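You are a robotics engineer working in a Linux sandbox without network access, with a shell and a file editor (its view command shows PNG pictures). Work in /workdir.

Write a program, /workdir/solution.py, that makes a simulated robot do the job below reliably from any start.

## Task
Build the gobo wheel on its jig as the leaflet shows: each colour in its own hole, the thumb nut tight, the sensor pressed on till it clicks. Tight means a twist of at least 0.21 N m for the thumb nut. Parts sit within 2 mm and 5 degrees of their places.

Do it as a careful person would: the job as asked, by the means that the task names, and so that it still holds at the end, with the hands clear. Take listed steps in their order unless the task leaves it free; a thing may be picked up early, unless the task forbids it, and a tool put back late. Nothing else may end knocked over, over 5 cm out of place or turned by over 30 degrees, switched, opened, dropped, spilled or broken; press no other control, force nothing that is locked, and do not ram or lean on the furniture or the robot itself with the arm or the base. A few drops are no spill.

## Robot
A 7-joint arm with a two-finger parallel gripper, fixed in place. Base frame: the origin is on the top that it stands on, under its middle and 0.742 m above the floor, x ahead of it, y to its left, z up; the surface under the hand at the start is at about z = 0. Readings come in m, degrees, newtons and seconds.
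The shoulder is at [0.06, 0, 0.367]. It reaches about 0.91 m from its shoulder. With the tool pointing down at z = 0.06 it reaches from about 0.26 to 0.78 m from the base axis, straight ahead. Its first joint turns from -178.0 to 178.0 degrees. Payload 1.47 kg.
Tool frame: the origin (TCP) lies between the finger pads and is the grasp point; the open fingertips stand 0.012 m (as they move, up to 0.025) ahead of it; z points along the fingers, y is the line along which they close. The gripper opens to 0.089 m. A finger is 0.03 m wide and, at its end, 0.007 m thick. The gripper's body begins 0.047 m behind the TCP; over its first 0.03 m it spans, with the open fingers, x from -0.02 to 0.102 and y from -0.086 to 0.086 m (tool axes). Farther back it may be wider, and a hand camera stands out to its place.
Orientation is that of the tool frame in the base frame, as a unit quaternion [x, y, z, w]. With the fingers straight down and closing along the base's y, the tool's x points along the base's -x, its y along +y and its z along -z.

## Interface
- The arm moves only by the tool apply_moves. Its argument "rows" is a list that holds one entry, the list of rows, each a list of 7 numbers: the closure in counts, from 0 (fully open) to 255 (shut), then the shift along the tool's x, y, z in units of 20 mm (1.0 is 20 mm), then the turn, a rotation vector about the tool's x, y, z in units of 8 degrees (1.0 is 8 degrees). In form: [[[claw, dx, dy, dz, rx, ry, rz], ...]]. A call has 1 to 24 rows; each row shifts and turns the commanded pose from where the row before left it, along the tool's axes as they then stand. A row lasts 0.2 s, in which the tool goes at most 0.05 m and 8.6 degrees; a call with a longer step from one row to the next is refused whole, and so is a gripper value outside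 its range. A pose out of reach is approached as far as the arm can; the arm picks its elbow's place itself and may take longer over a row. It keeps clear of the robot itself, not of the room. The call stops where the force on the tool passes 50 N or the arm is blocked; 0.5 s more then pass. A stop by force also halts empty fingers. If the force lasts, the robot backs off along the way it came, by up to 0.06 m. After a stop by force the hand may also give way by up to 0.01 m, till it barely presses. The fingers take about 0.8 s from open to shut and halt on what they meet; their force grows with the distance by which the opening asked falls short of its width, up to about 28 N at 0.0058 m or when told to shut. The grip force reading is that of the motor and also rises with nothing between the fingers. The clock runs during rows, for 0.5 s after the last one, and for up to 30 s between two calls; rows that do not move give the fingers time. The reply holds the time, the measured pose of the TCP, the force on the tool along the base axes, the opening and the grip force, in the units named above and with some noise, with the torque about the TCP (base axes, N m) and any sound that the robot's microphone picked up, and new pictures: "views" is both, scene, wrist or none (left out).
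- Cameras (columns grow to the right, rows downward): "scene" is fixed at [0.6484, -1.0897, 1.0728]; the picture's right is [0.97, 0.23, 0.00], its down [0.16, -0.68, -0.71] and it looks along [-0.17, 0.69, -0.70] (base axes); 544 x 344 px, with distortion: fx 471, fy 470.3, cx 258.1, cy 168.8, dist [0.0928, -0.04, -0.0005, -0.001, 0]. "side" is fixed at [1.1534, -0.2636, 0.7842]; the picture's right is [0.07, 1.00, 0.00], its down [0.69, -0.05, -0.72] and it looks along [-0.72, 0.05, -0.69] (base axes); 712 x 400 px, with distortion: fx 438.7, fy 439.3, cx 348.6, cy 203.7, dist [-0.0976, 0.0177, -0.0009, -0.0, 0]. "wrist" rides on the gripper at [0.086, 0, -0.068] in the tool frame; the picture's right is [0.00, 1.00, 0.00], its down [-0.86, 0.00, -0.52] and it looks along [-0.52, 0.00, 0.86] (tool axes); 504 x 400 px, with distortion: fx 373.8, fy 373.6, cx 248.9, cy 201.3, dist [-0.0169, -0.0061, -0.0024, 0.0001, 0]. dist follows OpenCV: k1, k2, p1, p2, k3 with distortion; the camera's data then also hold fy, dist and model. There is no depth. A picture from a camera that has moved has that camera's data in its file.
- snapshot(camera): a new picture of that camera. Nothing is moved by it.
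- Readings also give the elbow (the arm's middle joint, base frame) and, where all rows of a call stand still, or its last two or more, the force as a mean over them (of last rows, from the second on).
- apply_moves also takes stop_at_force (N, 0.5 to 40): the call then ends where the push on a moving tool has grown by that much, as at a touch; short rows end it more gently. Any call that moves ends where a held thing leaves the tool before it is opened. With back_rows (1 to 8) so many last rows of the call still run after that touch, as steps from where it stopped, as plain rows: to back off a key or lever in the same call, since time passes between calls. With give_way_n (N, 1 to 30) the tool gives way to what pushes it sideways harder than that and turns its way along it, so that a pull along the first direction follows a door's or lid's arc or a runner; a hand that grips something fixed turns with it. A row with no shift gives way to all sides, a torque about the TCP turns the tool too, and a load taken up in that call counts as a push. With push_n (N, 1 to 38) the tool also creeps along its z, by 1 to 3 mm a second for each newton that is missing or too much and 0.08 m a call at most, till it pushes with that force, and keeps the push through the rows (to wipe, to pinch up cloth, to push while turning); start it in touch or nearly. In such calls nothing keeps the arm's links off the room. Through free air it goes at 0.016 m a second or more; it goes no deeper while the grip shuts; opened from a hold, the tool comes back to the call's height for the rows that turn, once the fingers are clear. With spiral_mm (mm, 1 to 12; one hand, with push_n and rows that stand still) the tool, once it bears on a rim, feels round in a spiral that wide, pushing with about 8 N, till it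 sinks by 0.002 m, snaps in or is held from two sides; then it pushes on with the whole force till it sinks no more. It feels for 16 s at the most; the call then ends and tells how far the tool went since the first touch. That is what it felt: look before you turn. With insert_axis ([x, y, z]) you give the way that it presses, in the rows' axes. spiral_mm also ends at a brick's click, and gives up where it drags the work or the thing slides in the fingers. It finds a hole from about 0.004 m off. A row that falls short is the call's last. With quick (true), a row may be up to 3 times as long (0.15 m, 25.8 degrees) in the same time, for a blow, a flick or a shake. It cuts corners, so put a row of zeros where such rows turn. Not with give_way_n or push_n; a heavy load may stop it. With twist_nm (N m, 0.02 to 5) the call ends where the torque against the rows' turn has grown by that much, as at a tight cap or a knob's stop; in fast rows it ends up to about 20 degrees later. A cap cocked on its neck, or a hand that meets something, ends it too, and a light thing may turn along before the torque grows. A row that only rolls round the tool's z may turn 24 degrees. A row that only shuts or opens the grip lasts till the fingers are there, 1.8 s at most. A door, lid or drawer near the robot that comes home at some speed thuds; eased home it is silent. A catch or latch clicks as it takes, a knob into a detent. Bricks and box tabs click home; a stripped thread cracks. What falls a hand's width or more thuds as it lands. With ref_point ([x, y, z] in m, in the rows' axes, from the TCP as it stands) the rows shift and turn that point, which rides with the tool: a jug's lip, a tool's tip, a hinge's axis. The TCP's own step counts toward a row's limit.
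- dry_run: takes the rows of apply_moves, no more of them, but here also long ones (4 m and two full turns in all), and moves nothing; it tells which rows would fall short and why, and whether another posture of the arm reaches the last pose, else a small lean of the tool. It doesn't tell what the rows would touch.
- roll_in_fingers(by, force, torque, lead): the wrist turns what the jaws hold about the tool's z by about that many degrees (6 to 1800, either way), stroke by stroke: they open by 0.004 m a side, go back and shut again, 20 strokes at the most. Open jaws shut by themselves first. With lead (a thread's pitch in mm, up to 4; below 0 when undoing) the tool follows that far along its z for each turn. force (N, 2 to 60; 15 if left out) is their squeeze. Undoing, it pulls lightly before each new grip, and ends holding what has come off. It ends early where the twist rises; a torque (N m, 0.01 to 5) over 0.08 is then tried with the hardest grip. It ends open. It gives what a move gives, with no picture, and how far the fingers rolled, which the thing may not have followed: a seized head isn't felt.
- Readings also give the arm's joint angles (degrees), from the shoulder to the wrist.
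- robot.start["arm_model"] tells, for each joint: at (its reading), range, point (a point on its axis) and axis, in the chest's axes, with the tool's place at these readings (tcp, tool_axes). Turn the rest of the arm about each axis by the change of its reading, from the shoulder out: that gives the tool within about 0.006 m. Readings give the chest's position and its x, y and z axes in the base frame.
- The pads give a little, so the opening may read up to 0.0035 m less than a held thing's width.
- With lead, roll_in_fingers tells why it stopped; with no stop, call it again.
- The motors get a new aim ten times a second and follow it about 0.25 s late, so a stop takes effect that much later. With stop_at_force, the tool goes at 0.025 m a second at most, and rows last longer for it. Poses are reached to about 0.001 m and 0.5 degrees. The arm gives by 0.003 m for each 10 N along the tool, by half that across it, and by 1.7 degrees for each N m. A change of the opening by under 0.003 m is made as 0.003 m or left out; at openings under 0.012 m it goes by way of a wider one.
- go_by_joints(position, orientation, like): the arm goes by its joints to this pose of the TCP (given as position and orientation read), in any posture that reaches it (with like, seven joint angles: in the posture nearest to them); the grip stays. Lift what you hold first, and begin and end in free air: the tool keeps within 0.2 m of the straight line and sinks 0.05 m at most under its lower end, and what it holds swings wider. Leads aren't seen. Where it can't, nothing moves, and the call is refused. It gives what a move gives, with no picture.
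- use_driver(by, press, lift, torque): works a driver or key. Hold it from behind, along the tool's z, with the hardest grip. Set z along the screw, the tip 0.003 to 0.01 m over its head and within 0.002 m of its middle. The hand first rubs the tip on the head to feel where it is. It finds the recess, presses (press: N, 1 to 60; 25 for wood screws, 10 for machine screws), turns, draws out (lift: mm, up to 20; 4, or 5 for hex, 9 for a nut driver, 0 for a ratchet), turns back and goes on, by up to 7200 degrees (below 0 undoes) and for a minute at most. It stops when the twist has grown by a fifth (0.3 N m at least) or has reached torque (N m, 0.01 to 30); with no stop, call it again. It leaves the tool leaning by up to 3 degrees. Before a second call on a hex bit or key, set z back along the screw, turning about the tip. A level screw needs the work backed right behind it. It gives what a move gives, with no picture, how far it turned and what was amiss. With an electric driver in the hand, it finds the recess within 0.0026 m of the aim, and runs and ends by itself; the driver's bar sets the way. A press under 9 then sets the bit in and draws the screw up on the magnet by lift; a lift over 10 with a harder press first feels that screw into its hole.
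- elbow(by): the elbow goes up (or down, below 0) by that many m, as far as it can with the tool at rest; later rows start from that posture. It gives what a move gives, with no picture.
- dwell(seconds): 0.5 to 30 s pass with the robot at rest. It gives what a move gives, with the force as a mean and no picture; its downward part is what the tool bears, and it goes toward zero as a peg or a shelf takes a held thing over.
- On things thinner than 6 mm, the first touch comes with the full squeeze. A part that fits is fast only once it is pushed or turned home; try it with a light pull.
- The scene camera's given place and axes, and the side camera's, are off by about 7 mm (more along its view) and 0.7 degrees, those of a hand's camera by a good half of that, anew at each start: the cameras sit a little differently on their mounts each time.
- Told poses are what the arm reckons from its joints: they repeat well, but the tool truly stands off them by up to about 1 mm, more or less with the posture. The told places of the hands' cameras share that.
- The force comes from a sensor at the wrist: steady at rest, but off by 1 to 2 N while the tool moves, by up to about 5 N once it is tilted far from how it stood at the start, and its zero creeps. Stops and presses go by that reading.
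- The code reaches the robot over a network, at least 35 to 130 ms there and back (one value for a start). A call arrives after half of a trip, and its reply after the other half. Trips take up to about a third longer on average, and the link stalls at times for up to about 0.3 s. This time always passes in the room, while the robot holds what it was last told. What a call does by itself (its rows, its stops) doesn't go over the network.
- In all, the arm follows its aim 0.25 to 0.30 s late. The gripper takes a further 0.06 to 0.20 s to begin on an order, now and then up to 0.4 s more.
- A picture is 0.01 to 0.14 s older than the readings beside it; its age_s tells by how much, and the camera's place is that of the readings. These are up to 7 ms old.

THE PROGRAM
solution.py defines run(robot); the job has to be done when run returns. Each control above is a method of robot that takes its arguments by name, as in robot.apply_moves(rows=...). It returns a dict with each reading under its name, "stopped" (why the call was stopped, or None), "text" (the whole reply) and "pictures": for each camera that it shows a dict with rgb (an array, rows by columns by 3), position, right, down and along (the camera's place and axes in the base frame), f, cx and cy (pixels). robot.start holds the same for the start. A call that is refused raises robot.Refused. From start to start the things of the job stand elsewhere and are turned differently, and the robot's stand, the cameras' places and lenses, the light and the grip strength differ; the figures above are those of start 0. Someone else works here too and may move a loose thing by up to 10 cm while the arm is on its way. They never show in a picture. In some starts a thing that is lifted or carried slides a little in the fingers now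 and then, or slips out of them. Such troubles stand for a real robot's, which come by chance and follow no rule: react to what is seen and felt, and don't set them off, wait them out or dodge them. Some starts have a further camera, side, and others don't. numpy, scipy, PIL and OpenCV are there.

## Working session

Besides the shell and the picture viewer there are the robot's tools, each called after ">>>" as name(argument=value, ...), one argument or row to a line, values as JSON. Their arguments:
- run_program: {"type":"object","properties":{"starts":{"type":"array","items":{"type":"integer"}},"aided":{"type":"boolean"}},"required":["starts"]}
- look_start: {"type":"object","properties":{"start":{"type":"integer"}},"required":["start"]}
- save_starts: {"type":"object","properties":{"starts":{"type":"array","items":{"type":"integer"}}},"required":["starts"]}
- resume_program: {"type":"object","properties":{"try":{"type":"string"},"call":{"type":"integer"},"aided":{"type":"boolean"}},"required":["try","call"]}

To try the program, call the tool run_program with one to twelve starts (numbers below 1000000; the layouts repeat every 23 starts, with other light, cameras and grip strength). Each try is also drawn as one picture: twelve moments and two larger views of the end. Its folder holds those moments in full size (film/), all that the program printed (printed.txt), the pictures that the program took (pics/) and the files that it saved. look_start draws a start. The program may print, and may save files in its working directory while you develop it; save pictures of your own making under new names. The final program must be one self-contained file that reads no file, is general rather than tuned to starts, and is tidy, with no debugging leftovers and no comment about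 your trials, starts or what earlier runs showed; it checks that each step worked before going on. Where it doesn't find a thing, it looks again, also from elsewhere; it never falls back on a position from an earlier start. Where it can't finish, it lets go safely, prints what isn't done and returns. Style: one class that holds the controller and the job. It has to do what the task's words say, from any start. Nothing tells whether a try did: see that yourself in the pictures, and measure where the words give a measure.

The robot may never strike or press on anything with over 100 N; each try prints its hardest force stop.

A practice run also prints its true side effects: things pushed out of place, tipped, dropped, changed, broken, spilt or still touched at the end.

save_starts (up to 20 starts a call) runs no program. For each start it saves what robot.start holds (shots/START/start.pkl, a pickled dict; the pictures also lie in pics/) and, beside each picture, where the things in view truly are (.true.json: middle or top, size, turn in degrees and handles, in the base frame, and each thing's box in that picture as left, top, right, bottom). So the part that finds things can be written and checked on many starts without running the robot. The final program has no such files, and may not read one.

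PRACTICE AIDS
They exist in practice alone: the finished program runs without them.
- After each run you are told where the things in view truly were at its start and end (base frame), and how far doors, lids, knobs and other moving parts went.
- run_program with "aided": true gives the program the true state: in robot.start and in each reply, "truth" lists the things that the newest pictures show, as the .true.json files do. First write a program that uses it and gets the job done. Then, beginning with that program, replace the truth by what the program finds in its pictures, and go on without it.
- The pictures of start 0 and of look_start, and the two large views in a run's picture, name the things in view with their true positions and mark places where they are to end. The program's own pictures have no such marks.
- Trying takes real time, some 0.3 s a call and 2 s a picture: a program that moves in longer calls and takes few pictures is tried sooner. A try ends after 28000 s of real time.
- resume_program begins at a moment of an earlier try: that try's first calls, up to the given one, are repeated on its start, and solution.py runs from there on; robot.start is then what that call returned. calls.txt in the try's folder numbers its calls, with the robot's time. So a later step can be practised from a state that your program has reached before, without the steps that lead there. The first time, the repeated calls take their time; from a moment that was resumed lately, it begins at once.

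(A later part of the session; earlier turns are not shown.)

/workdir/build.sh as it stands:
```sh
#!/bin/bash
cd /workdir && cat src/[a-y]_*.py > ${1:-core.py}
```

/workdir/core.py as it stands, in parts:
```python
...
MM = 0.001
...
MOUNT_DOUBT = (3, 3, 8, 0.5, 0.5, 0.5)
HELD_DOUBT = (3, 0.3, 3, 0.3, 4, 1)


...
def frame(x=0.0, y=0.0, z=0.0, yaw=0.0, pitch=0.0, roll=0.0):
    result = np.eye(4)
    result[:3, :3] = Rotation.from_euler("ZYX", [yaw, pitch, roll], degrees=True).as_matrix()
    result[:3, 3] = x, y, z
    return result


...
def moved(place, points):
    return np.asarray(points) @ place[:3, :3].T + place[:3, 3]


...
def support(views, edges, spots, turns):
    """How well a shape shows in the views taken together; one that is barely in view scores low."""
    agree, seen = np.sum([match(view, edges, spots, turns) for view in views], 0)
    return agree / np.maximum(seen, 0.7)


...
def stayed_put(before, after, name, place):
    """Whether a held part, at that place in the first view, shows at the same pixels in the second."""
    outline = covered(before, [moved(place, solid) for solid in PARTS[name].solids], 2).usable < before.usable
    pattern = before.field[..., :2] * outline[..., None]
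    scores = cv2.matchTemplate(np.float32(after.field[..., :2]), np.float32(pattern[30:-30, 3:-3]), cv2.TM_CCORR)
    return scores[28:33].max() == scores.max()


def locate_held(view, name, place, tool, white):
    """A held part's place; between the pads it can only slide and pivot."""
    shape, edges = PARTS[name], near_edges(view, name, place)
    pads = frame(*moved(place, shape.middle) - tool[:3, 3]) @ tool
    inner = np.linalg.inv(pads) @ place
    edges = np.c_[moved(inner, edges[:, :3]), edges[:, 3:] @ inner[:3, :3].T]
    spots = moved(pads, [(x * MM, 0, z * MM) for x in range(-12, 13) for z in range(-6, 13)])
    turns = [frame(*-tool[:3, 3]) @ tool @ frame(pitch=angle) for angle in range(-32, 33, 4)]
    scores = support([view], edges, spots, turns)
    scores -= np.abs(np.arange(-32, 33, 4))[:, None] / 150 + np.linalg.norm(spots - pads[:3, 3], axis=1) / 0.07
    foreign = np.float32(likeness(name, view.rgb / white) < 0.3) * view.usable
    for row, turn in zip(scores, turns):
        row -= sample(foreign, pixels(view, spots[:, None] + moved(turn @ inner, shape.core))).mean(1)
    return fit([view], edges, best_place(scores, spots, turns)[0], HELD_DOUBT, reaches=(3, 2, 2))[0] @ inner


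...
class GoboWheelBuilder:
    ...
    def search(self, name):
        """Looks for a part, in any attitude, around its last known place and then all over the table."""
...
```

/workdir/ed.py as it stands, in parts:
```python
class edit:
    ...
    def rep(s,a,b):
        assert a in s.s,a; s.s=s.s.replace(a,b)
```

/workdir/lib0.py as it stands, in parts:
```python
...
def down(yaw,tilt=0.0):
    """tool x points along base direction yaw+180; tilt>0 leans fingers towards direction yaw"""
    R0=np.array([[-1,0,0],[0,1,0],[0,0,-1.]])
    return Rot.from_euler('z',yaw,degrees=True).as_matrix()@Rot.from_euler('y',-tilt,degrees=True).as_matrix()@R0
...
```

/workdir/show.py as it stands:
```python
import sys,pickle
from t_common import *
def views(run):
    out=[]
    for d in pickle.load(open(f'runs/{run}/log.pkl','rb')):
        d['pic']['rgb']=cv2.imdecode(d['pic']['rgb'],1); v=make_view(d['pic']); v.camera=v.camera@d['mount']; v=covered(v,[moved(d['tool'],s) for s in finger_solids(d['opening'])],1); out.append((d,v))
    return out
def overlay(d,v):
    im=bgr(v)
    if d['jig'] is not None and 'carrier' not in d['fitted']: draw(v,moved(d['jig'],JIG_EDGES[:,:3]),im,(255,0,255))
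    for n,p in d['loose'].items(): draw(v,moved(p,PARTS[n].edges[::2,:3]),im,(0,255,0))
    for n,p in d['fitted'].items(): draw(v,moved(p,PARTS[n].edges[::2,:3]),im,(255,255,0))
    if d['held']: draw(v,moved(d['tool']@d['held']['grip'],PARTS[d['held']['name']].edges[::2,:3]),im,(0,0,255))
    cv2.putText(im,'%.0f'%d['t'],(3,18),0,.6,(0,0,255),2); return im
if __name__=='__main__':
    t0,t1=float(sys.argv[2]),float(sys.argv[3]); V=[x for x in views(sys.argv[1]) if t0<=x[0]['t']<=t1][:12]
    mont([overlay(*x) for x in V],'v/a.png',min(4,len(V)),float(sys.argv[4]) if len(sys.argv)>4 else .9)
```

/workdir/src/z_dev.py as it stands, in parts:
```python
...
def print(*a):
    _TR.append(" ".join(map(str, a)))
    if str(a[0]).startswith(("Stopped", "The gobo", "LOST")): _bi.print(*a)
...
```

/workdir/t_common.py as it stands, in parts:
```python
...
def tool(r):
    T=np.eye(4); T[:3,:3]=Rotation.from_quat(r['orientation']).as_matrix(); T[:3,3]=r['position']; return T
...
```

View /workdir/v/a.png

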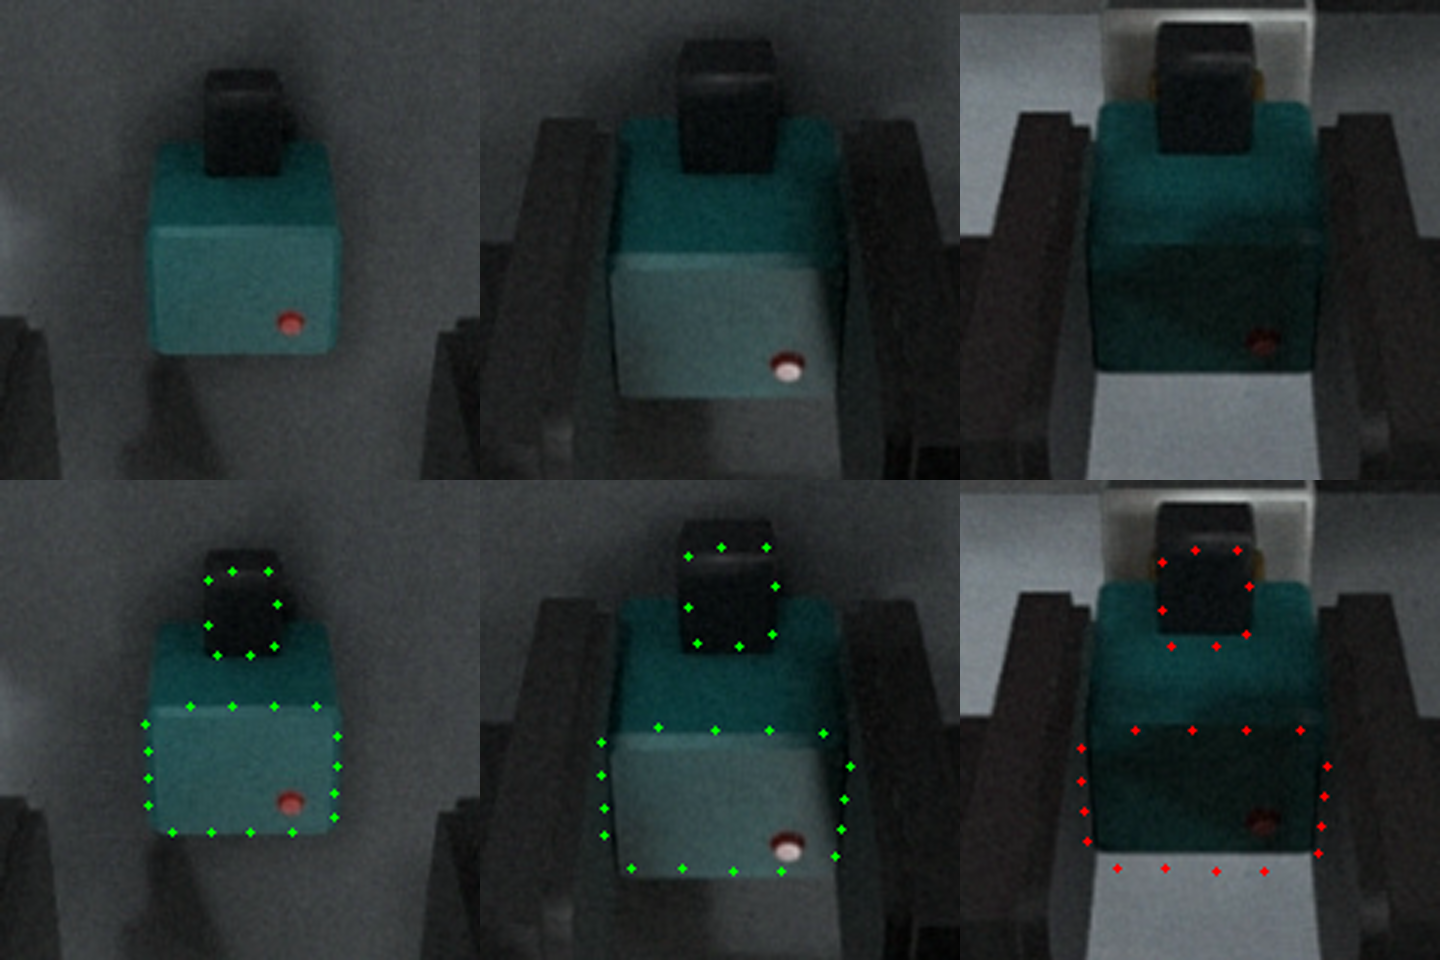

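```bash
cd /workdir && cat > t26.py <<'E'
import sys,glob,re
for f in sorted(sum((glob.glob(f'runs/{r}_*/trace.txt') for r in sys.argv[1:]),[])):
    L=open(f).read().split('\n')
    g=None
    for i,l in enumerate(L):
        if 'note_grip' in l: g=re.search(r'grip=<(.*?)>',l); g=g and g.group(1); nm=l.split()[2]
        if 'check_grip' in l and 'HELD' in L[i-1]:
            g2=re.search(r'grip=<(.*?)>',l).group(1)
            feels=[]
            for m in L[i+1:i+40]:
                if ' feel ' in m and 'foot' in m: feels.append(m)
                if 'lower_onto_seat' in m or 'LOST' in m: break
            import numpy as np
            s=''
            if feels:
                a=re.findall(r'\(([-\d.]+) ([-\d.]+) ([-\d.]+) y([-\d.]+)',feels[0])[0]; b=re.findall(r'\(([-\d.]+) ([-\d.]+) ([-\d.]+) y([-\d.]+)',feels[-1])[1]
                a=np.array(a,float);b=np.array(b,float); d=b[:2]-a[:2]; y=np.radians(a[3])
                s='dx %.1f dy %.1f feet %s'%(d@[np.cos(y),np.sin(y)],d@[-np.sin(y),np.cos(y)],[m.split('foot')[1] for m in feels][-5:])
            print(f.split('/')[1],l.split()[0],nm,'|',g,'->',g2,'|',s); g=g2
E
python3 t26.py 016 019 026 031 032
```

```text
016_start100 113.6 carrier | 0.1 -0.1 30.2 y40.5 t179.9 -> 0.1 -0.1 30.2 y40.5 t179.9 | dx -0.6 dy -0.2 feet ['-0.5 cpu0.0']
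016_start100 141.3 orange | -0.4 -0.1 32.9 y29.8 t179.6 -> -0.4 -0.1 32.9 y29.8 t179.6 | dx 0.4 dy 0.7 feet ['-0.8 cpu0.0']
016_start100 168.4 green | -0.9 -0.2 33.6 y20.1 t179.8 -> -0.9 -0.2 33.6 y20.1 t179.8 | dx 0.3 dy -0.2 feet ['-1.4 cpu0.0']
016_start100 193.4 white | -0.4 0.1 33.1 y30.2 t179.7 -> -0.4 0.1 33.1 y30.2 t179.7 | dx 0.5 dy 0.6 feet ['-1.0 cpu0.0']
016_start100 220.6 red | -0.1 0.1 33.7 y30.1 t179.7 -> -0.1 0.1 33.7 y30.1 t179.7 | dx 0.5 dy -0.3 feet ['-0.6 cpu0.0']
016_start100 246.9 pink | -0.0 0.1 33.1 y-0.1 t179.6 -> -0.0 0.1 33.1 y-0.1 t179.6 | dx -0.0 dy 1.1 feet ['-0.6 cpu0.0']
016_start100 272.2 blue | -0.3 0.1 33.2 y20.0 t179.9 -> -0.3 0.1 33.2 y20.0 t179.9 | dx 0.6 dy 0.3 feet ['0.1 cpu0.0']
016_start101 108.3 carrier | 0.1 0.0 31.1 y139.8 t180.0 -> 0.1 0.0 31.1 y139.8 t180.0 | dx 0.4 dy 0.2 feet ['0.1 cpu0.0']
016_start101 138.4 orange | -0.8 -0.3 32.8 y0.0 t180.0 -> -0.8 -0.3 32.8 y0.0 t180.0 | dx -1.0 dy -0.5 feet ['2.0 cpu0.0']
016_start101 164.8 green | -0.3 -0.4 33.2 y-20.0 t179.9 -> -0.3 -0.4 33.2 y-20.0 t179.9 | dx 0.2 dy -0.5 feet ['-0.2 cpu0.0']
016_start101 213.3 white | -0.0 -0.1 33.7 y39.9 t180.0 -> -0.0 -0.1 33.7 y39.9 t180.0 | dx 0.9 dy 0.1 feet ['-0.8 cpu0.0']
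016_start101 239.7 red | -0.6 -0.3 33.7 y-30.0 t179.8 -> -0.6 -0.3 33.7 y-30.0 t179.8 | dx 1.0 dy 0.5 feet ['-0.6 cpu0.0']
016_start101 262.5 pink | 0.2 -0.6 32.9 y49.9 t180.0 -> 0.2 -0.6 32.9 y49.9 t180.0 | dx 0.4 dy 0.1 feet ['-0.2 cpu0.0']
016_start101 288.5 blue | -0.8 -0.3 32.9 y-50.3 t179.9 -> -0.8 -0.3 32.9 y-50.3 t179.9 | dx -0.1 dy -0.0 feet ['0.2 cpu0.0']
016_start101 310.5 yellow | 0.4 -0.1 33.4 y39.9 t179.7 -> 0.4 -0.1 33.4 y39.9 t179.7 | dx 0.6 dy -0.2 feet ['-0.3 cpu0.0']
016_start101 335.2 purple | -0.2 -0.4 33.7 y9.9 t179.9 -> -0.2 -0.4 33.7 y9.9 t179.9 | dx -0.1 dy 0.8 feet ['0.2 cpu0.0']
016_start101 387.9 disc | -0.2 -0.0 30.8 y19.1 t179.9 -> -0.2 -0.0 30.8 y19.1 t179.9 | dx 0.6 dy -0.1 feet ['0.1 cpu0.0']
016_start101 412.0 collar | -0.3 -0.6 27.9 y-10.0 t179.5 -> -0.3 -0.6 27.9 y-10.0 t179.5 | dx 0.4 dy 0.3 feet ['0.0 cpu0.0']
016_start101 440.0 nut | -0.0 -0.2 29.9 y-40.2 t180.0 -> -0.0 -0.2 29.9 y-40.2 t180.0 | dx 0.4 dy 0.3 feet ['9.3 cpu0.0']
016_start101 628.4 sensor | 0.7 0.0 38.3 y-90.0 t180.0 -> 0.7 0.0 38.3 y-90.0 t180.0 | dx -1.1 dy 0.1 feet ['5.6 cpu0.0', '5.3 cpu0.0', '1.2 cpu0.0']
016_start101 632.2 sensor | 0.7 0.0 38.3 y-90.0 t180.0 -> 0.7 0.0 38.3 y-90.0 t180.0 | dx -1.1 dy 0.1 feet ['5.3 cpu0.0', '1.2 cpu0.0']
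016_start102 128.1 carrier | 0.1 0.2 30.5 y50.4 t179.8 -> 0.1 0.2 30.5 y50.4 t179.8 | dx 0.0 dy 0.0 feet ['0.2 cpu0.0']
016_start102 161.9 orange | -0.7 0.1 33.3 y-50.1 t179.8 -> -0.7 0.1 33.3 y-50.1 t179.8 | dx 0.5 dy -0.3 feet ['-0.9 cpu0.0']
016_start102 189.0 green | 0.4 -0.1 32.7 y-39.9 t180.0 -> 0.4 -0.1 32.7 y-39.9 t180.0 | dx 0.2 dy -0.1 feet ['-0.9 cpu0.0']
016_start102 213.6 white | 0.1 0.3 33.4 y-0.0 t179.7 -> 0.1 0.3 33.4 y-0.0 t179.7 | dx 0.2 dy -0.1 feet ['-0.9 cpu0.0']
016_start102 238.6 red | -0.7 -0.0 33.4 y-19.8 t179.7 -> -0.7 -0.0 33.4 y-19.8 t179.7 | dx -0.0 dy 0.3 feet ['-0.1 cpu0.0']
016_start102 286.6 pink | 0.1 -0.0 33.9 y-49.9 t179.7 -> 0.1 -0.0 33.9 y-49.9 t179.7 | dx 0.2 dy 0.1 feet ['-0.1 cpu0.0']
016_start102 333.1 blue | -0.5 -0.1 33.1 y-50.2 t179.9 -> -0.5 -0.1 33.1 y-50.2 t179.9 | dx 0.4 dy 0.3 feet ['-0.0 cpu0.0']
016_start102 358.9 yellow | -0.8 -0.2 33.7 y-9.9 t179.7 -> -0.8 -0.2 33.7 y-9.9 t179.7 | dx 0.3 dy 0.3 feet ['-0.3 cpu0.0']
016_start102 383.2 purple | 0.3 -0.1 33.9 y-20.0 t179.7 -> 0.3 -0.1 33.9 y-20.0 t179.7 | dx 0.1 dy -0.9 feet ['-0.9 cpu0.0']
016_start102 431.1 disc | -0.8 0.1 30.6 y30.8 t179.8 -> -0.8 0.1 30.6 y30.8 t179.8 | dx -0.1 dy 0.3 feet ['0.5 cpu0.0']
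016_start102 456.7 collar | -0.5 -0.1 26.9 y-0.2 t179.9 -> -0.5 -0.1 26.9 y-0.2 t179.9 | dx -1.4 dy -0.2 feet ['7.6 cpu0.0', '7.7 cpu0.0', '-0.2 cpu0.0']
016_start102 461.5 collar | -0.5 -0.1 26.9 y-0.2 t179.9 -> -0.5 -0.1 26.9 y-0.2 t179.9 | dx -1.4 dy -0.2 feet ['7.7 cpu0.0', '-0.2 cpu0.0']
016_start102 495.6 nut | 0.1 -0.0 28.6 y-29.9 t179.8 -> 0.1 -0.0 28.6 y-29.9 t179.8 | dx -0.6 dy 0.2 feet ['9.3 cpu0.0']
016_start102 686.0 sensor | -0.8 0.0 37.7 y-90.0 t179.7 -> -0.8 0.0 37.7 y-90.0 t179.7 | dx -0.4 dy -0.8 feet ['5.6 cpu0.0', '5.9 cpu0.0', '1.3 cpu0.0']
016_start102 689.7 sensor | -0.8 0.0 37.7 y-90.0 t179.7 -> -0.8 0.0 37.7 y-90.0 t179.7 | dx -0.4 dy -0.8 feet ['5.9 cpu0.0', '1.3 cpu0.0']
016_start103 127.0 carrier | -0.5 0.2 30.9 y150.1 t179.7 -> -0.5 0.2 30.9 y150.1 t179.7 | dx -0.3 dy -0.4 feet ['-0.2 cpu0.0']
016_start103 153.8 orange | -0.4 -0.7 32.9 y-29.9 t179.9 -> -0.4 -0.7 32.9 y-29.9 t179.9 | dx 0.0 dy 0.1 feet ['-0.1 cpu0.0']
016_start103 182.2 green | -0.8 -0.7 33.0 y20.0 t179.8 -> -0.8 -0.7 33.0 y20.0 t179.8 | dx 0.3 dy 0.7 feet ['0.3 cpu0.0']
016_start103 206.1 white | -0.8 -0.7 34.3 y-29.7 t180.0 -> -0.8 -0.7 34.3 y-29.7 t180.0 | dx 0.5 dy -0.1 feet ['-0.6 cpu0.0']
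016_start103 230.5 red | 0.2 -0.6 33.9 y-39.8 t179.7 -> 0.2 -0.6 33.9 y-39.8 t179.7 | dx 0.7 dy 0.2 feet ['-0.9 cpu0.0']
016_start103 254.2 pink | -0.7 -0.6 32.9 y0.0 t179.8 -> -0.7 -0.6 32.9 y0.0 t179.8 | dx 0.3 dy 0.9 feet ['-0.1 cpu0.0']
016_start103 278.1 blue | -1.0 -0.7 34.1 y-19.9 t179.7 -> -1.0 -0.7 34.1 y-19.9 t179.7 | dx 1.2 dy -0.3 feet ['-0.7 cpu0.0']
016_start103 309.8 yellow | -1.1 -0.5 34.1 y-69.8 t179.8 -> -1.1 -0.5 34.1 y-69.8 t179.8 | dx 1.0 dy -0.5 feet ['-0.6 cpu0.0']
016_start103 337.1 purple | 0.1 -0.4 33.1 y-59.7 t179.9 -> 0.1 -0.4 33.1 y-59.7 t179.9 | dx 0.2 dy -0.2 feet ['-0.4 cpu0.0']
016_start103 405.6 disc | -0.6 -0.3 30.4 y-19.9 t180.0 -> -0.6 -0.3 30.4 y-19.9 t180.0 | dx -0.3 dy 0.1 feet ['-0.1 cpu0.0']
016_start103 428.8 collar | -1.0 -0.5 27.6 y-39.9 t179.9 -> 0.5 -0.3 26.9 y-39.9 t176.1 | dx 0.4 dy -0.0 feet ['0.5 cpu0.0']
016_start103 452.1 nut | -0.8 -0.5 28.6 y-30.0 t179.6 -> -0.8 -0.5 28.6 y-30.0 t179.6 | dx -0.5 dy -0.2 feet ['9.2 cpu0.0']
016_start103 638.4 sensor | -0.6 0.0 37.9 y90.0 t179.9 -> -0.6 0.0 37.9 y90.0 t179.9 | dx -0.2 dy 0.6 feet ['5.8 cpu0.0', '1.7 cpu0.0']
016_start103 642.4 sensor | -0.6 0.0 37.9 y90.0 t179.9 -> -0.6 0.0 37.9 y90.0 t179.9 | dx -0.2 dy 0.6 feet ['1.7 cpu0.0']
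016_start104 102.5 carrier | 0.2 0.3 31.5 y39.3 t179.9 -> 0.2 0.3 31.5 y39.3 t179.9 | dx 0.5 dy 0.2 feet ['0.2 cpu0.0']
016_start104 128.2 orange | -0.3 0.7 33.3 y10.1 t179.8 -> -0.3 0.7 33.3 y10.1 t179.8 | dx 0.2 dy 0.1 feet ['-0.4 cpu0.0']
016_start104 153.9 green | -0.1 0.7 32.8 y-20.0 t179.9 -> -0.1 0.7 32.8 y-20.0 t179.9 | dx 0.3 dy -0.5 feet ['-1.6 cpu0.0']
016_start104 200.6 white | -0.0 0.6 32.7 y-39.9 t179.9 -> -0.0 0.6 32.7 y-39.9 t179.9 | dx 0.5 dy 0.0 feet ['-1.3 cpu0.0']
016_start104 224.6 red | 0.6 0.2 33.1 y-30.1 t179.8 -> 0.6 0.2 33.1 y-30.1 t179.8 | dx 0.0 dy 0.1 feet ['-0.6 cpu0.0']
016_start104 272.0 pink | 0.7 0.1 33.1 y-39.9 t179.8 -> 0.7 0.1 33.1 y-39.9 t179.8 | dx -0.6 dy 1.1 feet ['1.0 cpu0.0']
016_start104 318.8 blue | -0.7 0.3 33.3 y-39.9 t179.8 -> -0.7 0.3 33.3 y-39.9 t179.8 | dx 1.1 dy -0.4 feet ['-0.5 cpu0.0']
016_start104 342.8 yellow | -0.6 0.4 33.9 y-29.9 t179.8 -> -0.6 0.4 33.9 y-29.9 t179.8 | dx 0.7 dy 0.7 feet ['-0.5 cpu0.0']
016_start104 394.6 purple | -0.3 0.4 33.6 y-40.1 t179.8 -> -0.3 0.4 33.6 y-40.1 t179.8 | dx -0.1 dy -0.6 feet ['-0.3 cpu0.0']
016_start104 439.7 disc | -1.3 0.1 29.6 y40.5 t179.9 -> -1.3 0.1 29.6 y40.5 t179.9 | dx 0.5 dy 0.0 feet ['21.6 cpu0.0', '0.5 cpu0.0']
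016_start104 444.6 disc | -1.3 0.1 29.6 y40.5 t179.9 -> -1.3 0.1 29.6 y40.5 t179.9 | dx 0.5 dy 0.0 feet ['0.5 cpu0.0']
016_start104 471.2 collar | -0.2 0.5 27.7 y-30.1 t179.9 -> -0.2 0.5 27.7 y-30.1 t179.9 | dx -0.1 dy -0.1 feet ['7.4 cpu0.0', '1.4 cpu0.0']
016_start104 476.2 collar | -0.2 0.5 27.7 y-30.1 t179.9 -> -0.2 0.5 27.7 y-30.1 t179.9 | dx -0.1 dy -0.1 feet ['1.4 cpu0.0']
016_start104 499.0 nut | -1.0 0.5 28.6 y0.0 t179.7 -> -1.0 0.5 28.6 y0.0 t179.7 | dx -0.4 dy -0.7 feet ['9.1 cpu0.0']
016_start104 682.4 sensor | -0.1 0.0 32.3 y-0.0 t179.9 -> -0.1 0.0 32.3 y-0.0 t179.9 | dx -0.8 dy 0.5 feet ['7.1 cpu0.0', '5.5 cpu0.0', '0.9 cpu0.0']
016_start104 686.2 sensor | -0.1 0.0 32.3 y-0.0 t179.9 -> -0.1 0.0 32.3 y-0.0 t179.9 | dx -0.8 dy 0.5 feet ['5.5 cpu0.0', '0.9 cpu0.0']
016_start105 102.3 carrier | -0.1 0.7 30.7 y169.9 t179.9 -> -0.1 0.7 30.7 y169.9 t179.9 | dx 0.1 dy -0.0 feet ['0.0 cpu0.0']
016_start105 128.6 orange | 0.3 0.2 33.4 y-50.3 t179.7 -> 0.3 0.2 33.4 y-50.3 t179.7 | dx -0.2 dy 0.4 feet ['-0.9 cpu0.0']
016_start105 159.5 green | 0.4 -0.2 33.2 y30.0 t179.7 -> 0.4 -0.2 33.2 y30.0 t179.7 | dx 0.7 dy 0.0 feet ['-1.2 cpu0.0']
016_start105 186.1 white | -0.3 -0.0 32.9 y-49.9 t179.8 -> -0.3 -0.0 32.9 y-49.9 t179.8 | dx 1.1 dy 0.5 feet ['-1.2 cpu0.0']
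016_start105 217.1 red | -0.2 -0.2 33.3 y20.0 t179.7 -> -0.2 -0.2 33.3 y20.0 t179.7 | dx 0.6 dy 0.9 feet ['-1.1 cpu0.0']
016_start105 244.4 pink | 0.3 -0.2 32.8 y-40.1 t179.7 -> 0.3 -0.2 32.8 y-40.1 t179.7 | dx 0.6 dy 0.6 feet ['-0.1 cpu0.0']
016_start105 275.4 blue | 0.6 0.0 33.1 y-150.1 t179.8 -> 0.6 0.0 33.1 y-150.1 t179.8 | dx 0.2 dy 0.2 feet ['0.2 cpu0.0']
016_start105 306.1 yellow | -0.2 -0.1 33.1 y10.0 t179.9 -> -0.2 -0.1 33.1 y10.0 t179.9 | dx 0.6 dy -0.2 feet ['-0.1 cpu0.0']
016_start105 358.9 purple | 0.2 0.1 33.2 y-59.9 t179.7 -> 0.2 0.1 33.2 y-59.9 t179.7 | dx -0.2 dy -1.0 feet ['0.0 cpu0.0']
016_start105 398.3 disc | 0.7 0.0 30.1 y-59.9 t179.9 -> 0.7 0.0 30.1 y-59.9 t179.9 | dx 0.6 dy 0.4 feet ['0.1 cpu0.0']
016_start105 424.7 collar | -0.8 -0.1 27.5 y29.9 t179.7 -> -0.8 -0.1 27.5 y29.9 t179.7 | dx 0.2 dy 0.1 feet ['0.2 cpu0.0']
016_start105 449.7 nut | -0.8 -0.2 28.5 y-9.8 t179.7 -> -0.8 -0.2 28.5 y-9.8 t179.7 | dx -0.6 dy 0.0 feet ['9.4 cpu0.0']
016_start105 652.4 sensor | 0.1 0.0 37.7 y-90.0 t179.8 -> 0.1 0.0 37.7 y-90.0 t179.8 | dx -1.0 dy -0.4 feet ['5.9 cpu0.0', '5.5 cpu0.0', '1.4 cpu0.0']
016_start105 656.4 sensor | 0.1 0.0 37.7 y-90.0 t179.8 -> 0.1 0.0 37.7 y-90.0 t179.8 | dx -1.0 dy -0.4 feet ['5.5 cpu0.0', '1.4 cpu0.0']
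016_start106 125.5 carrier | -0.3 0.2 30.2 y50.2 t180.0 -> -0.3 0.2 30.2 y50.2 t180.0 | dx -0.5 dy -0.3 feet ['0.6 cpu0.0']
016_start107 108.4 carrier | -1.0 0.2 30.1 y-179.9 t179.8 -> -1.0 0.2 30.1 y-179.9 t179.8 | dx -0.1 dy -0.2 feet ['36.8 cpu0.0', '0.9 cpu0.0']
016_start107 113.4 carrier | -1.0 0.2 30.1 y-179.9 t179.8 -> -1.0 0.2 30.1 y-179.9 t179.8 | dx -0.1 dy -0.2 feet ['0.9 cpu0.0']
016_start107 144.5 orange | 0.4 0.2 33.6 y20.0 t179.8 -> 0.4 0.2 33.6 y20.0 t179.8 | dx 0.5 dy 0.5 feet ['-0.6 cpu0.0']
016_start107 172.6 green | 0.8 0.1 33.1 y30.0 t179.9 -> 0.8 0.1 33.1 y30.0 t179.9 | dx 1.3 dy -0.2 feet ['-0.1 cpu0.0']
016_start107 223.8 white | -0.6 0.5 32.9 y80.0 t179.8 -> -0.6 0.5 32.9 y80.0 t179.8 | dx 0.5 dy 0.2 feet ['-1.0 cpu0.0']
016_start107 250.3 red | -0.1 0.4 33.0 y50.1 t180.0 -> -0.1 0.4 33.0 y50.1 t180.0 | dx -0.5 dy 0.1 feet ['-0.7 cpu0.0']
016_start107 277.6 pink | -0.5 0.1 33.2 y50.2 t179.8 -> -0.5 0.1 33.2 y50.2 t179.8 | dx 0.2 dy 0.9 feet ['-1.1 cpu0.0']
016_start107 395.6 blue | 0.4 -0.1 33.4 y-100.0 t180.0 -> 0.4 -0.1 33.4 y-100.0 t180.0 | dx 0.5 dy -0.1 feet ['-0.1 cpu0.0']
016_start107 423.3 yellow | 0.3 0.2 33.7 y90.0 t179.8 -> 0.3 0.2 33.7 y90.0 t179.8 | dx 0.6 dy 0.5 feet ['0.0 cpu0.0']
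016_start107 457.4 purple | -0.0 0.3 34.3 y20.3 t179.8 -> -0.0 0.3 34.3 y20.3 t179.8 | dx -0.3 dy -0.7 feet ['-0.1 cpu0.0']
016_start107 492.8 disc | -0.6 0.0 30.4 y29.8 t180.0 -> -0.6 0.0 30.4 y29.8 t180.0 | dx -0.1 dy -0.2 feet ['-0.1 cpu0.0']
016_start107 518.6 collar | -1.2 0.3 27.5 y90.0 t179.8 -> -1.2 0.3 27.5 y90.0 t179.8 | dx -0.5 dy 0.3 feet ['19.7 cpu0.0', '20.4 cpu0.0', '0.1 cpu0.0']
016_start107 522.6 collar | -1.2 0.3 27.5 y90.0 t179.8 -> -1.2 0.3 27.5 y90.0 t179.8 | dx -0.5 dy 0.3 feet ['20.4 cpu0.0', '0.1 cpu0.0']
016_start107 551.6 nut | -0.6 0.2 29.1 y-20.0 t179.8 -> -0.6 0.2 29.1 y-20.0 t179.8 | dx -0.1 dy -0.0 feet ['9.2 cpu0.0']
016_start107 742.3 sensor | -0.1 -0.0 37.2 y90.0 t179.9 -> 3.4 0.0 44.5 y89.9 t148.1 | 
016_start107 773.3 sensor | -0.3 -0.0 38.9 y90.0 t179.7 -> 1.7 0.0 48.1 y90.0 t148.2 | 
016_start107 804.2 sensor | -0.5 0.0 38.6 y90.0 t179.9 -> 1.9 -0.0 48.0 y90.1 t148.4 | 
016_start107 837.9 sensor | 0.4 -0.0 37.7 y90.0 t179.8 -> 0.6 -0.0 48.4 y90.2 t148.2 | 
016_start107 868.8 sensor | -0.2 -0.0 37.9 y90.0 t179.7 -> 1.8 -0.0 47.2 y90.1 t148.3 | 
016_start107 899.5 sensor | -0.4 0.0 38.0 y90.0 t180.0 -> 1.5 0.0 46.7 y89.8 t148.2 | 
016_start108 130.9 carrier | -0.3 0.0 30.9 y80.0 t180.0 -> -0.3 0.0 30.9 y80.0 t180.0 | dx 0.3 dy 0.0 feet ['-0.2 cpu0.0']
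016_start108 160.2 orange | -0.4 0.1 33.1 y39.8 t179.9 -> -0.4 0.1 33.1 y39.8 t179.9 | dx 0.4 dy 0.8 feet ['-1.2 cpu0.0']
016_start108 188.3 green | -0.4 0.2 33.5 y39.9 t179.8 -> -0.4 0.2 33.5 y39.9 t179.8 | dx 0.3 dy 0.1 feet ['-1.2 cpu0.0']
016_start108 237.9 white | -0.8 -0.2 33.7 y-0.2 t179.7 -> -0.8 -0.2 33.7 y-0.2 t179.7 | dx 0.4 dy -0.1 feet ['-0.6 cpu0.0']
016_start108 261.5 red | -0.3 0.3 33.7 y20.0 t179.8 -> -0.3 0.3 33.7 y20.0 t179.8 | dx -0.4 dy 1.0 feet ['2.1 cpu0.0']
016_start108 287.2 pink | 0.2 -0.2 32.8 y50.1 t179.7 -> 0.2 -0.2 32.8 y50.1 t179.7 | dx -0.5 dy 0.6 feet ['-0.1 cpu0.0']
016_start108 311.7 blue | -1.0 -0.1 32.9 y29.8 t179.9 -> -1.0 -0.1 32.9 y29.8 t179.9 | dx 0.5 dy 0.2 feet ['-0.1 cpu0.0']
016_start108 337.1 yellow | -1.2 -0.3 33.3 y10.2 t179.8 -> -1.2 -0.3 33.3 y10.2 t179.8 | dx 0.2 dy 0.5 feet ['-0.1 cpu0.0']
016_start108 370.3 purple | -0.8 0.2 32.5 y19.9 t179.7 -> -0.8 0.2 32.5 y19.9 t179.7 | dx 0.2 dy -0.7 feet ['-0.7 cpu0.0']
016_start108 424.4 disc | 0.3 0.2 30.6 y90.1 t179.7 -> 0.3 0.2 30.6 y90.1 t179.7 | dx 0.5 dy 0.0 feet ['0.4 cpu0.0']
016_start108 451.2 collar | -0.1 -0.2 27.2 y140.0 t179.7 -> -0.1 -0.2 27.2 y140.0 t179.7 | dx 0.2 dy 0.1 feet ['-0.1 cpu0.0']
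016_start108 476.2 nut | -1.1 0.1 28.3 y-0.0 t179.7 -> -1.1 0.1 28.3 y-0.0 t179.7 | dx -0.6 dy -0.5 feet ['9.2 cpu0.0']
016_start108 662.9 sensor | -0.3 0.0 37.5 y90.0 t179.9 -> 0.7 0.0 37.4 y90.1 t174.9 | dx 0.3 dy -0.5 feet ['2.1 cpu0.0']
016_start109 134.0 carrier | -0.0 -0.0 31.1 y160.0 t179.8 -> -0.0 -0.0 31.1 y160.0 t179.8 | dx 0.5 dy 0.1 feet ['37.6 cpu0.0', '0.6 cpu0.0']
016_start109 138.9 carrier | -0.0 -0.0 31.1 y160.0 t179.8 -> -0.0 -0.0 31.1 y160.0 t179.8 | dx 0.5 dy 0.1 feet ['0.6 cpu0.0']
016_start109 167.8 orange | -0.7 -0.1 34.2 y-20.2 t179.8 -> -0.7 -0.1 34.2 y-20.2 t179.8 | dx 0.6 dy 0.0 feet ['0.1 cpu0.0']
016_start109 193.5 green | 0.1 -0.4 33.2 y-30.1 t179.9 -> 0.1 -0.4 33.2 y-30.1 t179.9 | dx 0.8 dy -0.1 feet ['-0.0 cpu0.0']
016_start109 253.2 white | -0.8 0.0 34.1 y-110.0 t179.9 -> -0.8 0.0 34.1 y-110.0 t179.9 | dx -7.9 dy 3.4 feet ['3.4 cpu0.0', '3.2 cpu0.0', '-0.9 cpu0.0']
016_start109 257.7 white | -0.8 0.0 34.1 y-110.0 t179.9 -> -0.8 0.0 34.1 y-110.0 t179.9 | dx -7.6 dy 2.5 feet ['3.2 cpu0.0', '-0.9 cpu0.0']
016_start109 307.4 red | -0.6 -0.0 33.4 y-39.8 t179.7 -> -0.6 -0.0 33.4 y-39.8 t179.7 | dx 0.2 dy 0.2 feet ['-0.9 cpu0.0']
016_start109 334.4 pink | -0.1 -0.2 33.8 y-50.1 t179.9 -> -0.1 -0.2 33.8 y-50.1 t179.9 | dx 0.2 dy 0.2 feet ['-0.1 cpu0.0']
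016_start109 365.5 blue | 0.1 -0.2 32.6 y29.8 t179.7 -> 0.1 -0.2 32.6 y29.8 t179.7 | dx 0.4 dy 0.6 feet ['-0.2 cpu0.0']
016_start109 536.1 yellow | -0.1 -0.5 33.4 y10.1 t179.7 -> -0.1 -0.5 33.4 y10.1 t179.7 | dx 0.6 dy 0.0 feet ['0.0 cpu0.0']
016_start109 563.8 purple | 0.0 -0.2 33.5 y-50.1 t179.9 -> 0.0 -0.2 33.5 y-50.1 t179.9 | dx -0.4 dy 1.4 feet ['-0.3 cpu0.0']
016_start109 611.6 disc | -1.3 -0.4 30.6 y-39.4 t179.9 -> -1.3 -0.4 30.6 y-39.4 t179.9 | dx 0.3 dy -0.2 feet ['21.0 cpu0.0', '0.4 cpu0.0']
016_start109 616.6 disc | -1.3 -0.4 30.6 y-39.4 t179.9 -> -1.3 -0.4 30.6 y-39.4 t179.9 | dx 0.3 dy -0.2 feet ['0.4 cpu0.0']
016_start109 640.3 collar | 0.2 -0.3 27.6 y-40.1 t179.9 -> 2.1 -0.3 26.3 y-40.2 t176.7 | dx 0.9 dy -0.5 feet ['1.7 cpu0.0']
016_start109 665.4 nut | -1.2 -0.1 29.6 y-10.1 t179.7 -> -1.2 -0.1 29.6 y-10.1 t179.7 | dx -0.2 dy -0.2 feet ['9.5 cpu0.0']
016_start109 925.8 sensor | -0.1 -0.0 37.5 y90.0 t179.9 -> 1.3 -0.0 36.9 y89.9 t175.0 | dx 0.0 dy 0.4 feet ['2.5 cpu0.0']
016_start110 110.5 carrier | -0.7 0.4 30.4 y-20.1 t179.8 -> -0.7 0.4 30.4 y-20.1 t179.8 | dx -1.8 dy -0.9 feet ['36.7 cpu0.0', '15.6 cpu0.0', '-1.2 cpu0.0']
016_start110 115.4 carrier | -0.7 0.4 30.4 y-20.1 t179.8 -> -0.7 0.4 30.4 y-20.1 t179.8 | dx -1.8 dy -0.9 feet ['15.6 cpu0.0', '-1.2 cpu0.0']
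016_start110 156.7 orange | -0.1 0.3 32.8 y-19.9 t179.8 -> -0.1 0.3 32.8 y-19.9 t179.8 | dx 0.8 dy 1.6 feet ['0.2 cpu0.0']
016_start110 185.6 green | -0.1 0.4 33.5 y-30.0 t179.7 -> -0.1 0.4 33.5 y-30.0 t179.7 | dx 0.6 dy 0.0 feet ['-0.9 cpu0.0']
016_start110 209.5 white | -0.4 0.4 33.8 y-29.8 t179.7 -> -0.4 0.4 33.8 y-29.8 t179.7 | dx 0.3 dy -0.3 feet ['-0.9 cpu0.0']
016_start110 234.4 red | 0.1 0.2 33.4 y-10.2 t179.9 -> 0.1 0.2 33.4 y-10.2 t179.9 | dx -0.3 dy -0.3 feet ['-0.3 cpu0.0']
016_start110 259.6 pink | -0.9 0.1 34.0 y-20.0 t179.7 -> -0.9 0.1 34.0 y-20.0 t179.7 | dx -0.3 dy 0.9 feet ['-0.2 cpu0.0']
016_start110 286.3 blue | -1.0 0.4 33.6 y10.2 t179.8 -> -1.0 0.4 33.6 y10.2 t179.8 | dx -0.0 dy 0.3 feet ['3.1 cpu0.0', '-0.7 cpu0.0']
016_start110 290.6 blue | -1.0 0.4 33.6 y10.2 t179.8 -> -1.0 0.4 33.6 y10.2 t179.8 | dx -0.3 dy -0.0 feet ['-0.7 cpu0.0']
016_start110 317.0 yellow | -0.6 0.1 33.1 y-29.8 t179.9 -> -0.6 0.1 33.1 y-29.8 t179.9 | dx -0.0 dy 0.9 feet ['0.1 cpu0.0']
016_start110 409.8 purple | 0.1 0.4 33.9 y-0.3 t179.9 -> 0.1 0.4 33.9 y-0.3 t179.9 | dx 0.1 dy -1.0 feet ['0.1 cpu0.0']
016_start110 451.8 disc | -0.8 0.3 30.3 y39.9 t179.7 -> -0.8 0.3 30.3 y39.9 t179.7 | dx -0.1 dy -0.4 feet ['21.0 cpu0.0', '0.8 cpu0.0']
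016_start110 456.6 disc | -0.8 0.3 30.3 y39.9 t179.7 -> -0.8 0.3 30.3 y39.9 t179.7 | dx -0.1 dy -0.4 feet ['0.8 cpu0.0']
016_start110 481.1 collar | -1.3 0.3 27.0 y50.2 t179.7 -> -1.3 0.3 27.0 y50.2 t179.7 | dx -0.6 dy -0.0 feet ['-0.6 cpu0.0']
016_start110 504.4 nut | -1.1 0.2 28.9 y-39.9 t179.8 -> -1.1 0.2 28.9 y-39.9 t179.8 | dx 0.1 dy -0.1 feet ['11.3 cpu0.0']
016_start110 720.7 sensor | 0.2 0.0 38.0 y90.0 t179.8 -> 1.1 0.0 38.0 y89.9 t175.2 | dx -0.6 dy 0.2 feet ['1.8 cpu0.0']
016_start111 122.3 carrier | -1.1 0.1 30.6 y159.9 t179.8 -> -1.1 0.1 30.6 y159.9 t179.8 | dx -1.2 dy 0.3 feet ['18.3 cpu0.0', '19.5 cpu0.0', '-0.2 cpu0.0']
016_start111 128.6 carrier | -1.1 0.1 30.6 y159.9 t179.8 -> -1.1 0.1 30.6 y159.9 t179.8 | dx -1.2 dy 0.3 feet ['19.5 cpu0.0', '-0.2 cpu0.0']
016_start111 162.5 orange | -0.3 0.3 33.6 y-30.1 t179.8 -> -0.3 0.3 33.6 y-30.1 t179.8 | dx 0.7 dy -0.2 feet ['-0.2 cpu0.0']
016_start111 209.5 green | -0.4 0.2 33.1 y-9.9 t179.9 -> -0.4 0.2 33.1 y-9.9 t179.9 | dx 0.3 dy -0.3 feet ['-0.6 cpu0.0']
016_start111 235.4 white | -0.3 0.1 33.2 y-39.6 t179.9 -> -0.3 0.1 33.2 y-39.6 t179.9 | dx 0.3 dy -0.9 feet ['-1.1 cpu0.0']
016_start111 258.2 red | -0.0 0.0 32.9 y-29.7 t179.8 -> -0.0 0.0 32.9 y-29.7 t179.8 | dx 0.8 dy -0.2 feet ['-0.9 cpu0.0']
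016_start111 286.1 pink | -0.3 -0.1 33.8 y60.2 t179.8 -> -0.3 -0.1 33.8 y60.2 t179.8 | dx 0.3 dy -0.7 feet ['-0.0 cpu0.0']
016_start111 312.9 blue | -0.1 -0.0 33.0 y-50.2 t179.8 -> -0.1 -0.0 33.0 y-50.2 t179.8 | dx 0.3 dy -0.4 feet ['0.2 cpu0.0']
016_start111 342.2 yellow | -0.1 0.0 33.4 y-70.0 t179.9 -> -0.1 0.0 33.4 y-70.0 t179.9 | dx 0.7 dy 0.2 feet ['-0.4 cpu0.0']
016_start111 389.6 purple | -0.3 0.1 33.9 y0.0 t179.9 -> -0.3 0.1 33.9 y0.0 t179.9 | dx 0.2 dy 0.2 feet ['-0.2 cpu0.0']
016_start111 447.1 disc | -0.2 -0.2 30.3 y30.5 t179.9 -> -0.2 -0.2 30.3 y30.5 t179.9 | dx -0.2 dy -0.1 feet ['0.2 cpu0.0']
016_start111 470.6 collar | 0.3 0.1 27.2 y-40.1 t179.9 -> 0.3 0.1 27.2 y-40.1 t179.9 | dx 0.2 dy -0.1 feet ['0.1 cpu0.0']
016_start111 495.7 nut | -0.3 0.3 29.1 y-80.0 t179.7 -> -0.3 0.3 29.1 y-80.0 t179.7 | dx 0.1 dy 0.2 feet ['9.5 cpu0.0']
016_start111 677.8 sensor | 0.0 0.0 38.0 y-90.0 t179.7 -> 0.0 0.0 38.0 y-90.0 t179.7 | dx -0.6 dy 0.1 feet ['1.5 cpu0.0']
019_start119 147.2 orange | -0.4 -0.1 32.8 y-50.1 t179.7 -> -0.1 -0.0 34.3 y-50.1 t179.7 | dx 0.3 dy 0.1 feet ['0.0 cpu0.0']
019_start120 833.7 sensor | -0.7 -0.0 31.8 y180.0 t179.8 -> -2.2 -0.0 42.3 y179.9 t178.0 | dx -0.7 dy -0.0 feet ['5.9 cpu0.0', '6.1 cpu0.0', '0.5 cpu0.0']
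032_start166 928.5 sensor | -0.9 -0.0 31.9 y180.0 t179.8 -> 2.1 -0.1 32.3 y-179.8 t174.0 | dx 3.1 dy 0.2 feet ['9.7 cpu0.0', '9.8 cpu0.0', '9.7 cpu0.0', '6.5 cpu0.0', '3.1 cpu0.0']
032_start171 162.0 green | -0.8 0.3 33.5 y-39.9 t179.8 -> -1.1 0.5 35.2 y-39.9 t179.8 | dx 0.7 dy 0.0 feet ['-0.9 cpu0.0']
```

```bash
cd /workdir && cp core.py core_old.py && python3 - <<'E'
from ed import *
with edit('b_vision.py') as e:
    e.rep('''    """A held part's place; between the pads it can only slide and pivot."""''','''    """A held part's place; between the pads it can only slide and pivot, and mostly it slides straight down."""''')
    e.rep('''    spots = moved(pads, [(x * MM, 0, z * MM) for x in range(-12, 13) for z in range(-6, 13)])
    turns = [frame(*-tool[:3, 3]) @ tool @ frame(pitch=angle) for angle in range(-32, 33, 4)]
    scores = support([view], edges, spots, turns)
    scores -= np.abs(np.arange(-32, 33, 4))[:, None] / 150 + np.linalg.norm(spots - pads[:3, 3], axis=1) / 0.07
''','''    slides, pivots = np.array(list(product(range(-12, 13), [0], range(-6, 15)))), np.arange(-32, 33, 4)
    spots, turns = moved(pads, slides * MM), [frame(*-tool[:3, 3]) @ tool @ frame(pitch=angle) for angle in pivots]
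    scores = support([view], edges, spots, turns)
    scores -= np.sqrt(np.abs(pivots))[:, None] / 22 + np.sqrt(np.abs(slides[:, 0])) / 14 + np.abs(slides[:, 2]) / 100
''')
with edit('a_head.py') as e:
    e.rep('HELD_DOUBT = (3, 0.3, 3, 0.3, 4, 1)\n','')
with edit('b_vision.py') as e:
    e.rep('HELD_DOUBT, reaches=(3, 2, 2))[0] @ inner','(0, 0, 1, 0, 0, 0), reaches=(2, 2))[0] @ inner')
E
./build.sh; cat t_common.py | head -8
cat > t27.py <<'E'
import sys,glob
from show import *
import core, core_old
from multiprocessing import Pool
def one(run):
    out=[]; V=views(run); ref=None
    for i,(d,v) in enumerate(V):
        if not d['held']: ref=None; continue
        if ref is None:
            ref=(V[i-1][1],V[i-1][0]['tool'],d['held']['grip'])
        else: continue
        n=d['held']['name']; res=[]
        for m in (core_old,core):
            b,a=(np.linalg.inv(t)@m.locate_held(vv,n,t@ref[2],t,d['white']) for vv,t in ((ref[0],ref[1]),(v,d['tool'])))
            c=a@np.linalg.inv(b); g=c@ref[2]
            res.append(np.r_[(g-ref[2])[[0,2],3]*1e3,np.degrees(np.arcsin(c[0,2]))])
        out.append((run,d['t'],n,stayed_put(ref[0],v,n,ref[1]@ref[2]),*res))
    return out
runs=[f.split('/')[1] for r in sys.argv[1:] for f in sorted(glob.glob(f'runs/{r}*/log.pkl'))]
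R=sum(Pool(4).map(one,runs),[])
np.set_printoptions(precision=1,suppress=True)
for k in (4,5):
    A=np.array([r[k] for r in R if r[3]]); print(len(A),'rms',np.sqrt((A**2).mean(0)),'max',np.abs(A).max(0))
for r in [r for r in R if not r[3] or (np.abs(r[5])>[0.9,1.5,3]).any()][:25]: print(r[0],round(r[1]),*r[2:])
E
python3 t27.py 032 019 031 026 2>&1 | tail -30
```

```text
import subprocess; subprocess.run('./build.sh')
from core import *
from dev import survey,struth
from mont import mont
import time,pickle,sys
np.set_printoptions(precision=3,suppress=True,linewidth=200)
def tool(r):
    T=np.eye(4); T[:3,:3]=Rotation.from_quat(r['orientation']).as_matrix(); T[:3,3]=r['position']; return T
385 rms [0.7 0.7 1.2] max [4.8 4.7 5.8]
385 rms [0.3 0.5 0.9] max [3.8 2.8 4. ]
032_start161 640 sensor True [-0.5  0.7 -0.3] [-0.8  0.4 -4. ]
032_start162 643 sensor True [-1.9 -0.4 -3.4] [-0.8 -1.7 -4. ]
032_start163 530 collar True [ 0.4 -0.6 -0.1] [ 0.3 -0.3  4. ]
032_start164 651 sensor True [-0.1  0.3  0. ] [-0.8 -1.4 -4. ]
032_start165 636 sensor True [-0.5  0.3  0.4] [-1.   0.5 -0. ]
032_start166 928 sensor False [2.9 0.4 6. ] [ 0.   0.9 -0. ]
032_start167 432 collar True [-0.1 -0.2 -0.1] [ 0.3 -0.5  4. ]
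032_start167 640 sensor True [ 1.5 -0.7  5.8] [ 0.8 -0.   4. ]
032_start168 720 sensor True [-0.7  0.6 -0. ] [-3.8  2.8 -4. ]
032_start169 644 sensor True [-0.1  0.2 -4.4] [-0.8  0.8 -4. ]
032_start170 655 sensor True [-1.8  0.9 -5.3] [-0.8  0.1 -4. ]
032_start171 162 green False [-0.3  1.8 -0.1] [ 0.   1.6 -0. ]
032_start171 708 sensor True [ 0.9 -0.2  0.2] [-0.8  0.6 -4. ]
019_start112 747 sensor True [ 1.4 -0.9  5.3] [ 0.7 -0.9  4. ]
019_start113 477 collar True [ 1.  -1.2 -0.1] [ 0.3 -0.8  4. ]
019_start115 685 sensor True [-0.5  0.  -4.6] [-0.8  0.2 -4. ]
019_start117 434 collar True [ 1.4 -1.4  3.8] [ 0.3 -0.4  4. ]
019_start118 658 sensor True [ 0.1 -0.1  0.1] [ 0.8 -0.2  4. ]
019_start119 147 orange False [ 0.3  1.5 -0. ] [-0.   1.9 -0. ]
019_start120 834 sensor False [9.6 2.4 9.7] [-0.7  8.9 -4. ]
019_start121 678 sensor True [-0.4 -0.   0.2] [0.8 0.7 4. ]
019_start123 634 sensor True [0.2 0.2 0.3] [-0.7  0.4 -4. ]
019_start129 668 sensor True [ 0.3 -0.   0.1] [-0.8  0.3 -4. ]
031_start12 468 carrier True [-0.5  0.7 -0.5] [-1.   1.2 -0. ]
031_start12 1126 sensor True [ 0.6 -0.5 -0.1] [ 0.6 -0.8  4. ]
```

```bash
cd /workdir && sed -i 's/range(-6, 15)))), np.arange(-32, 33, 4)/range(-6, 15)))), np.arange(-30, 31, 10)/' src/b_vision.py && python3 t27.py 032 019 031 026 2>&1 | tail -30
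```

```text
385 rms [0.7 0.7 1.2] max [4.8 4.7 5.8]
385 rms [0.3 0.5 0. ] max [3.  3.9 0. ]
032_start162 643 sensor True [-1.9 -0.4 -3.4] [-0.  -1.8 -0. ]
032_start165 636 sensor True [-0.5  0.3  0.4] [-1.   0.5 -0. ]
032_start166 928 sensor False [2.9 0.4 6. ] [ 0.   0.9 -0. ]
032_start168 720 sensor True [-0.7  0.6 -0. ] [-3.   2.6 -0. ]
032_start171 162 green False [-0.3  1.8 -0.1] [ 0.   1.6 -0. ]
032_start171 708 sensor True [ 0.9 -0.2  0.2] [-2.   3.9 -0. ]
019_start112 747 sensor True [ 1.4 -0.9  5.3] [-1.  -1.2 -0. ]
019_start117 650 sensor True [ 0.5 -0.7  0.3] [-1.  -0.5 -0. ]
019_start119 147 orange False [ 0.3  1.5 -0. ] [-0.   1.9 -0. ]
019_start120 834 sensor False [9.6 2.4 9.7] [-0.  8. -0.]
019_start121 678 sensor True [-0.4 -0.   0.2] [-1.   0.4 -0. ]
031_start12 468 carrier True [-0.5  0.7 -0.5] [-1.   1.2 -0. ]
031_start7 170 orange True [-0.5 -0.  -0.2] [ 2.  -2.1 -0. ]
031_start9 763 sensor True [-0.9  0.6 -4.7] [-2.  2.  0.]
026_start152 670 sensor True [ 0.2 -0.   0.3] [-1.   0.8 -0. ]
```

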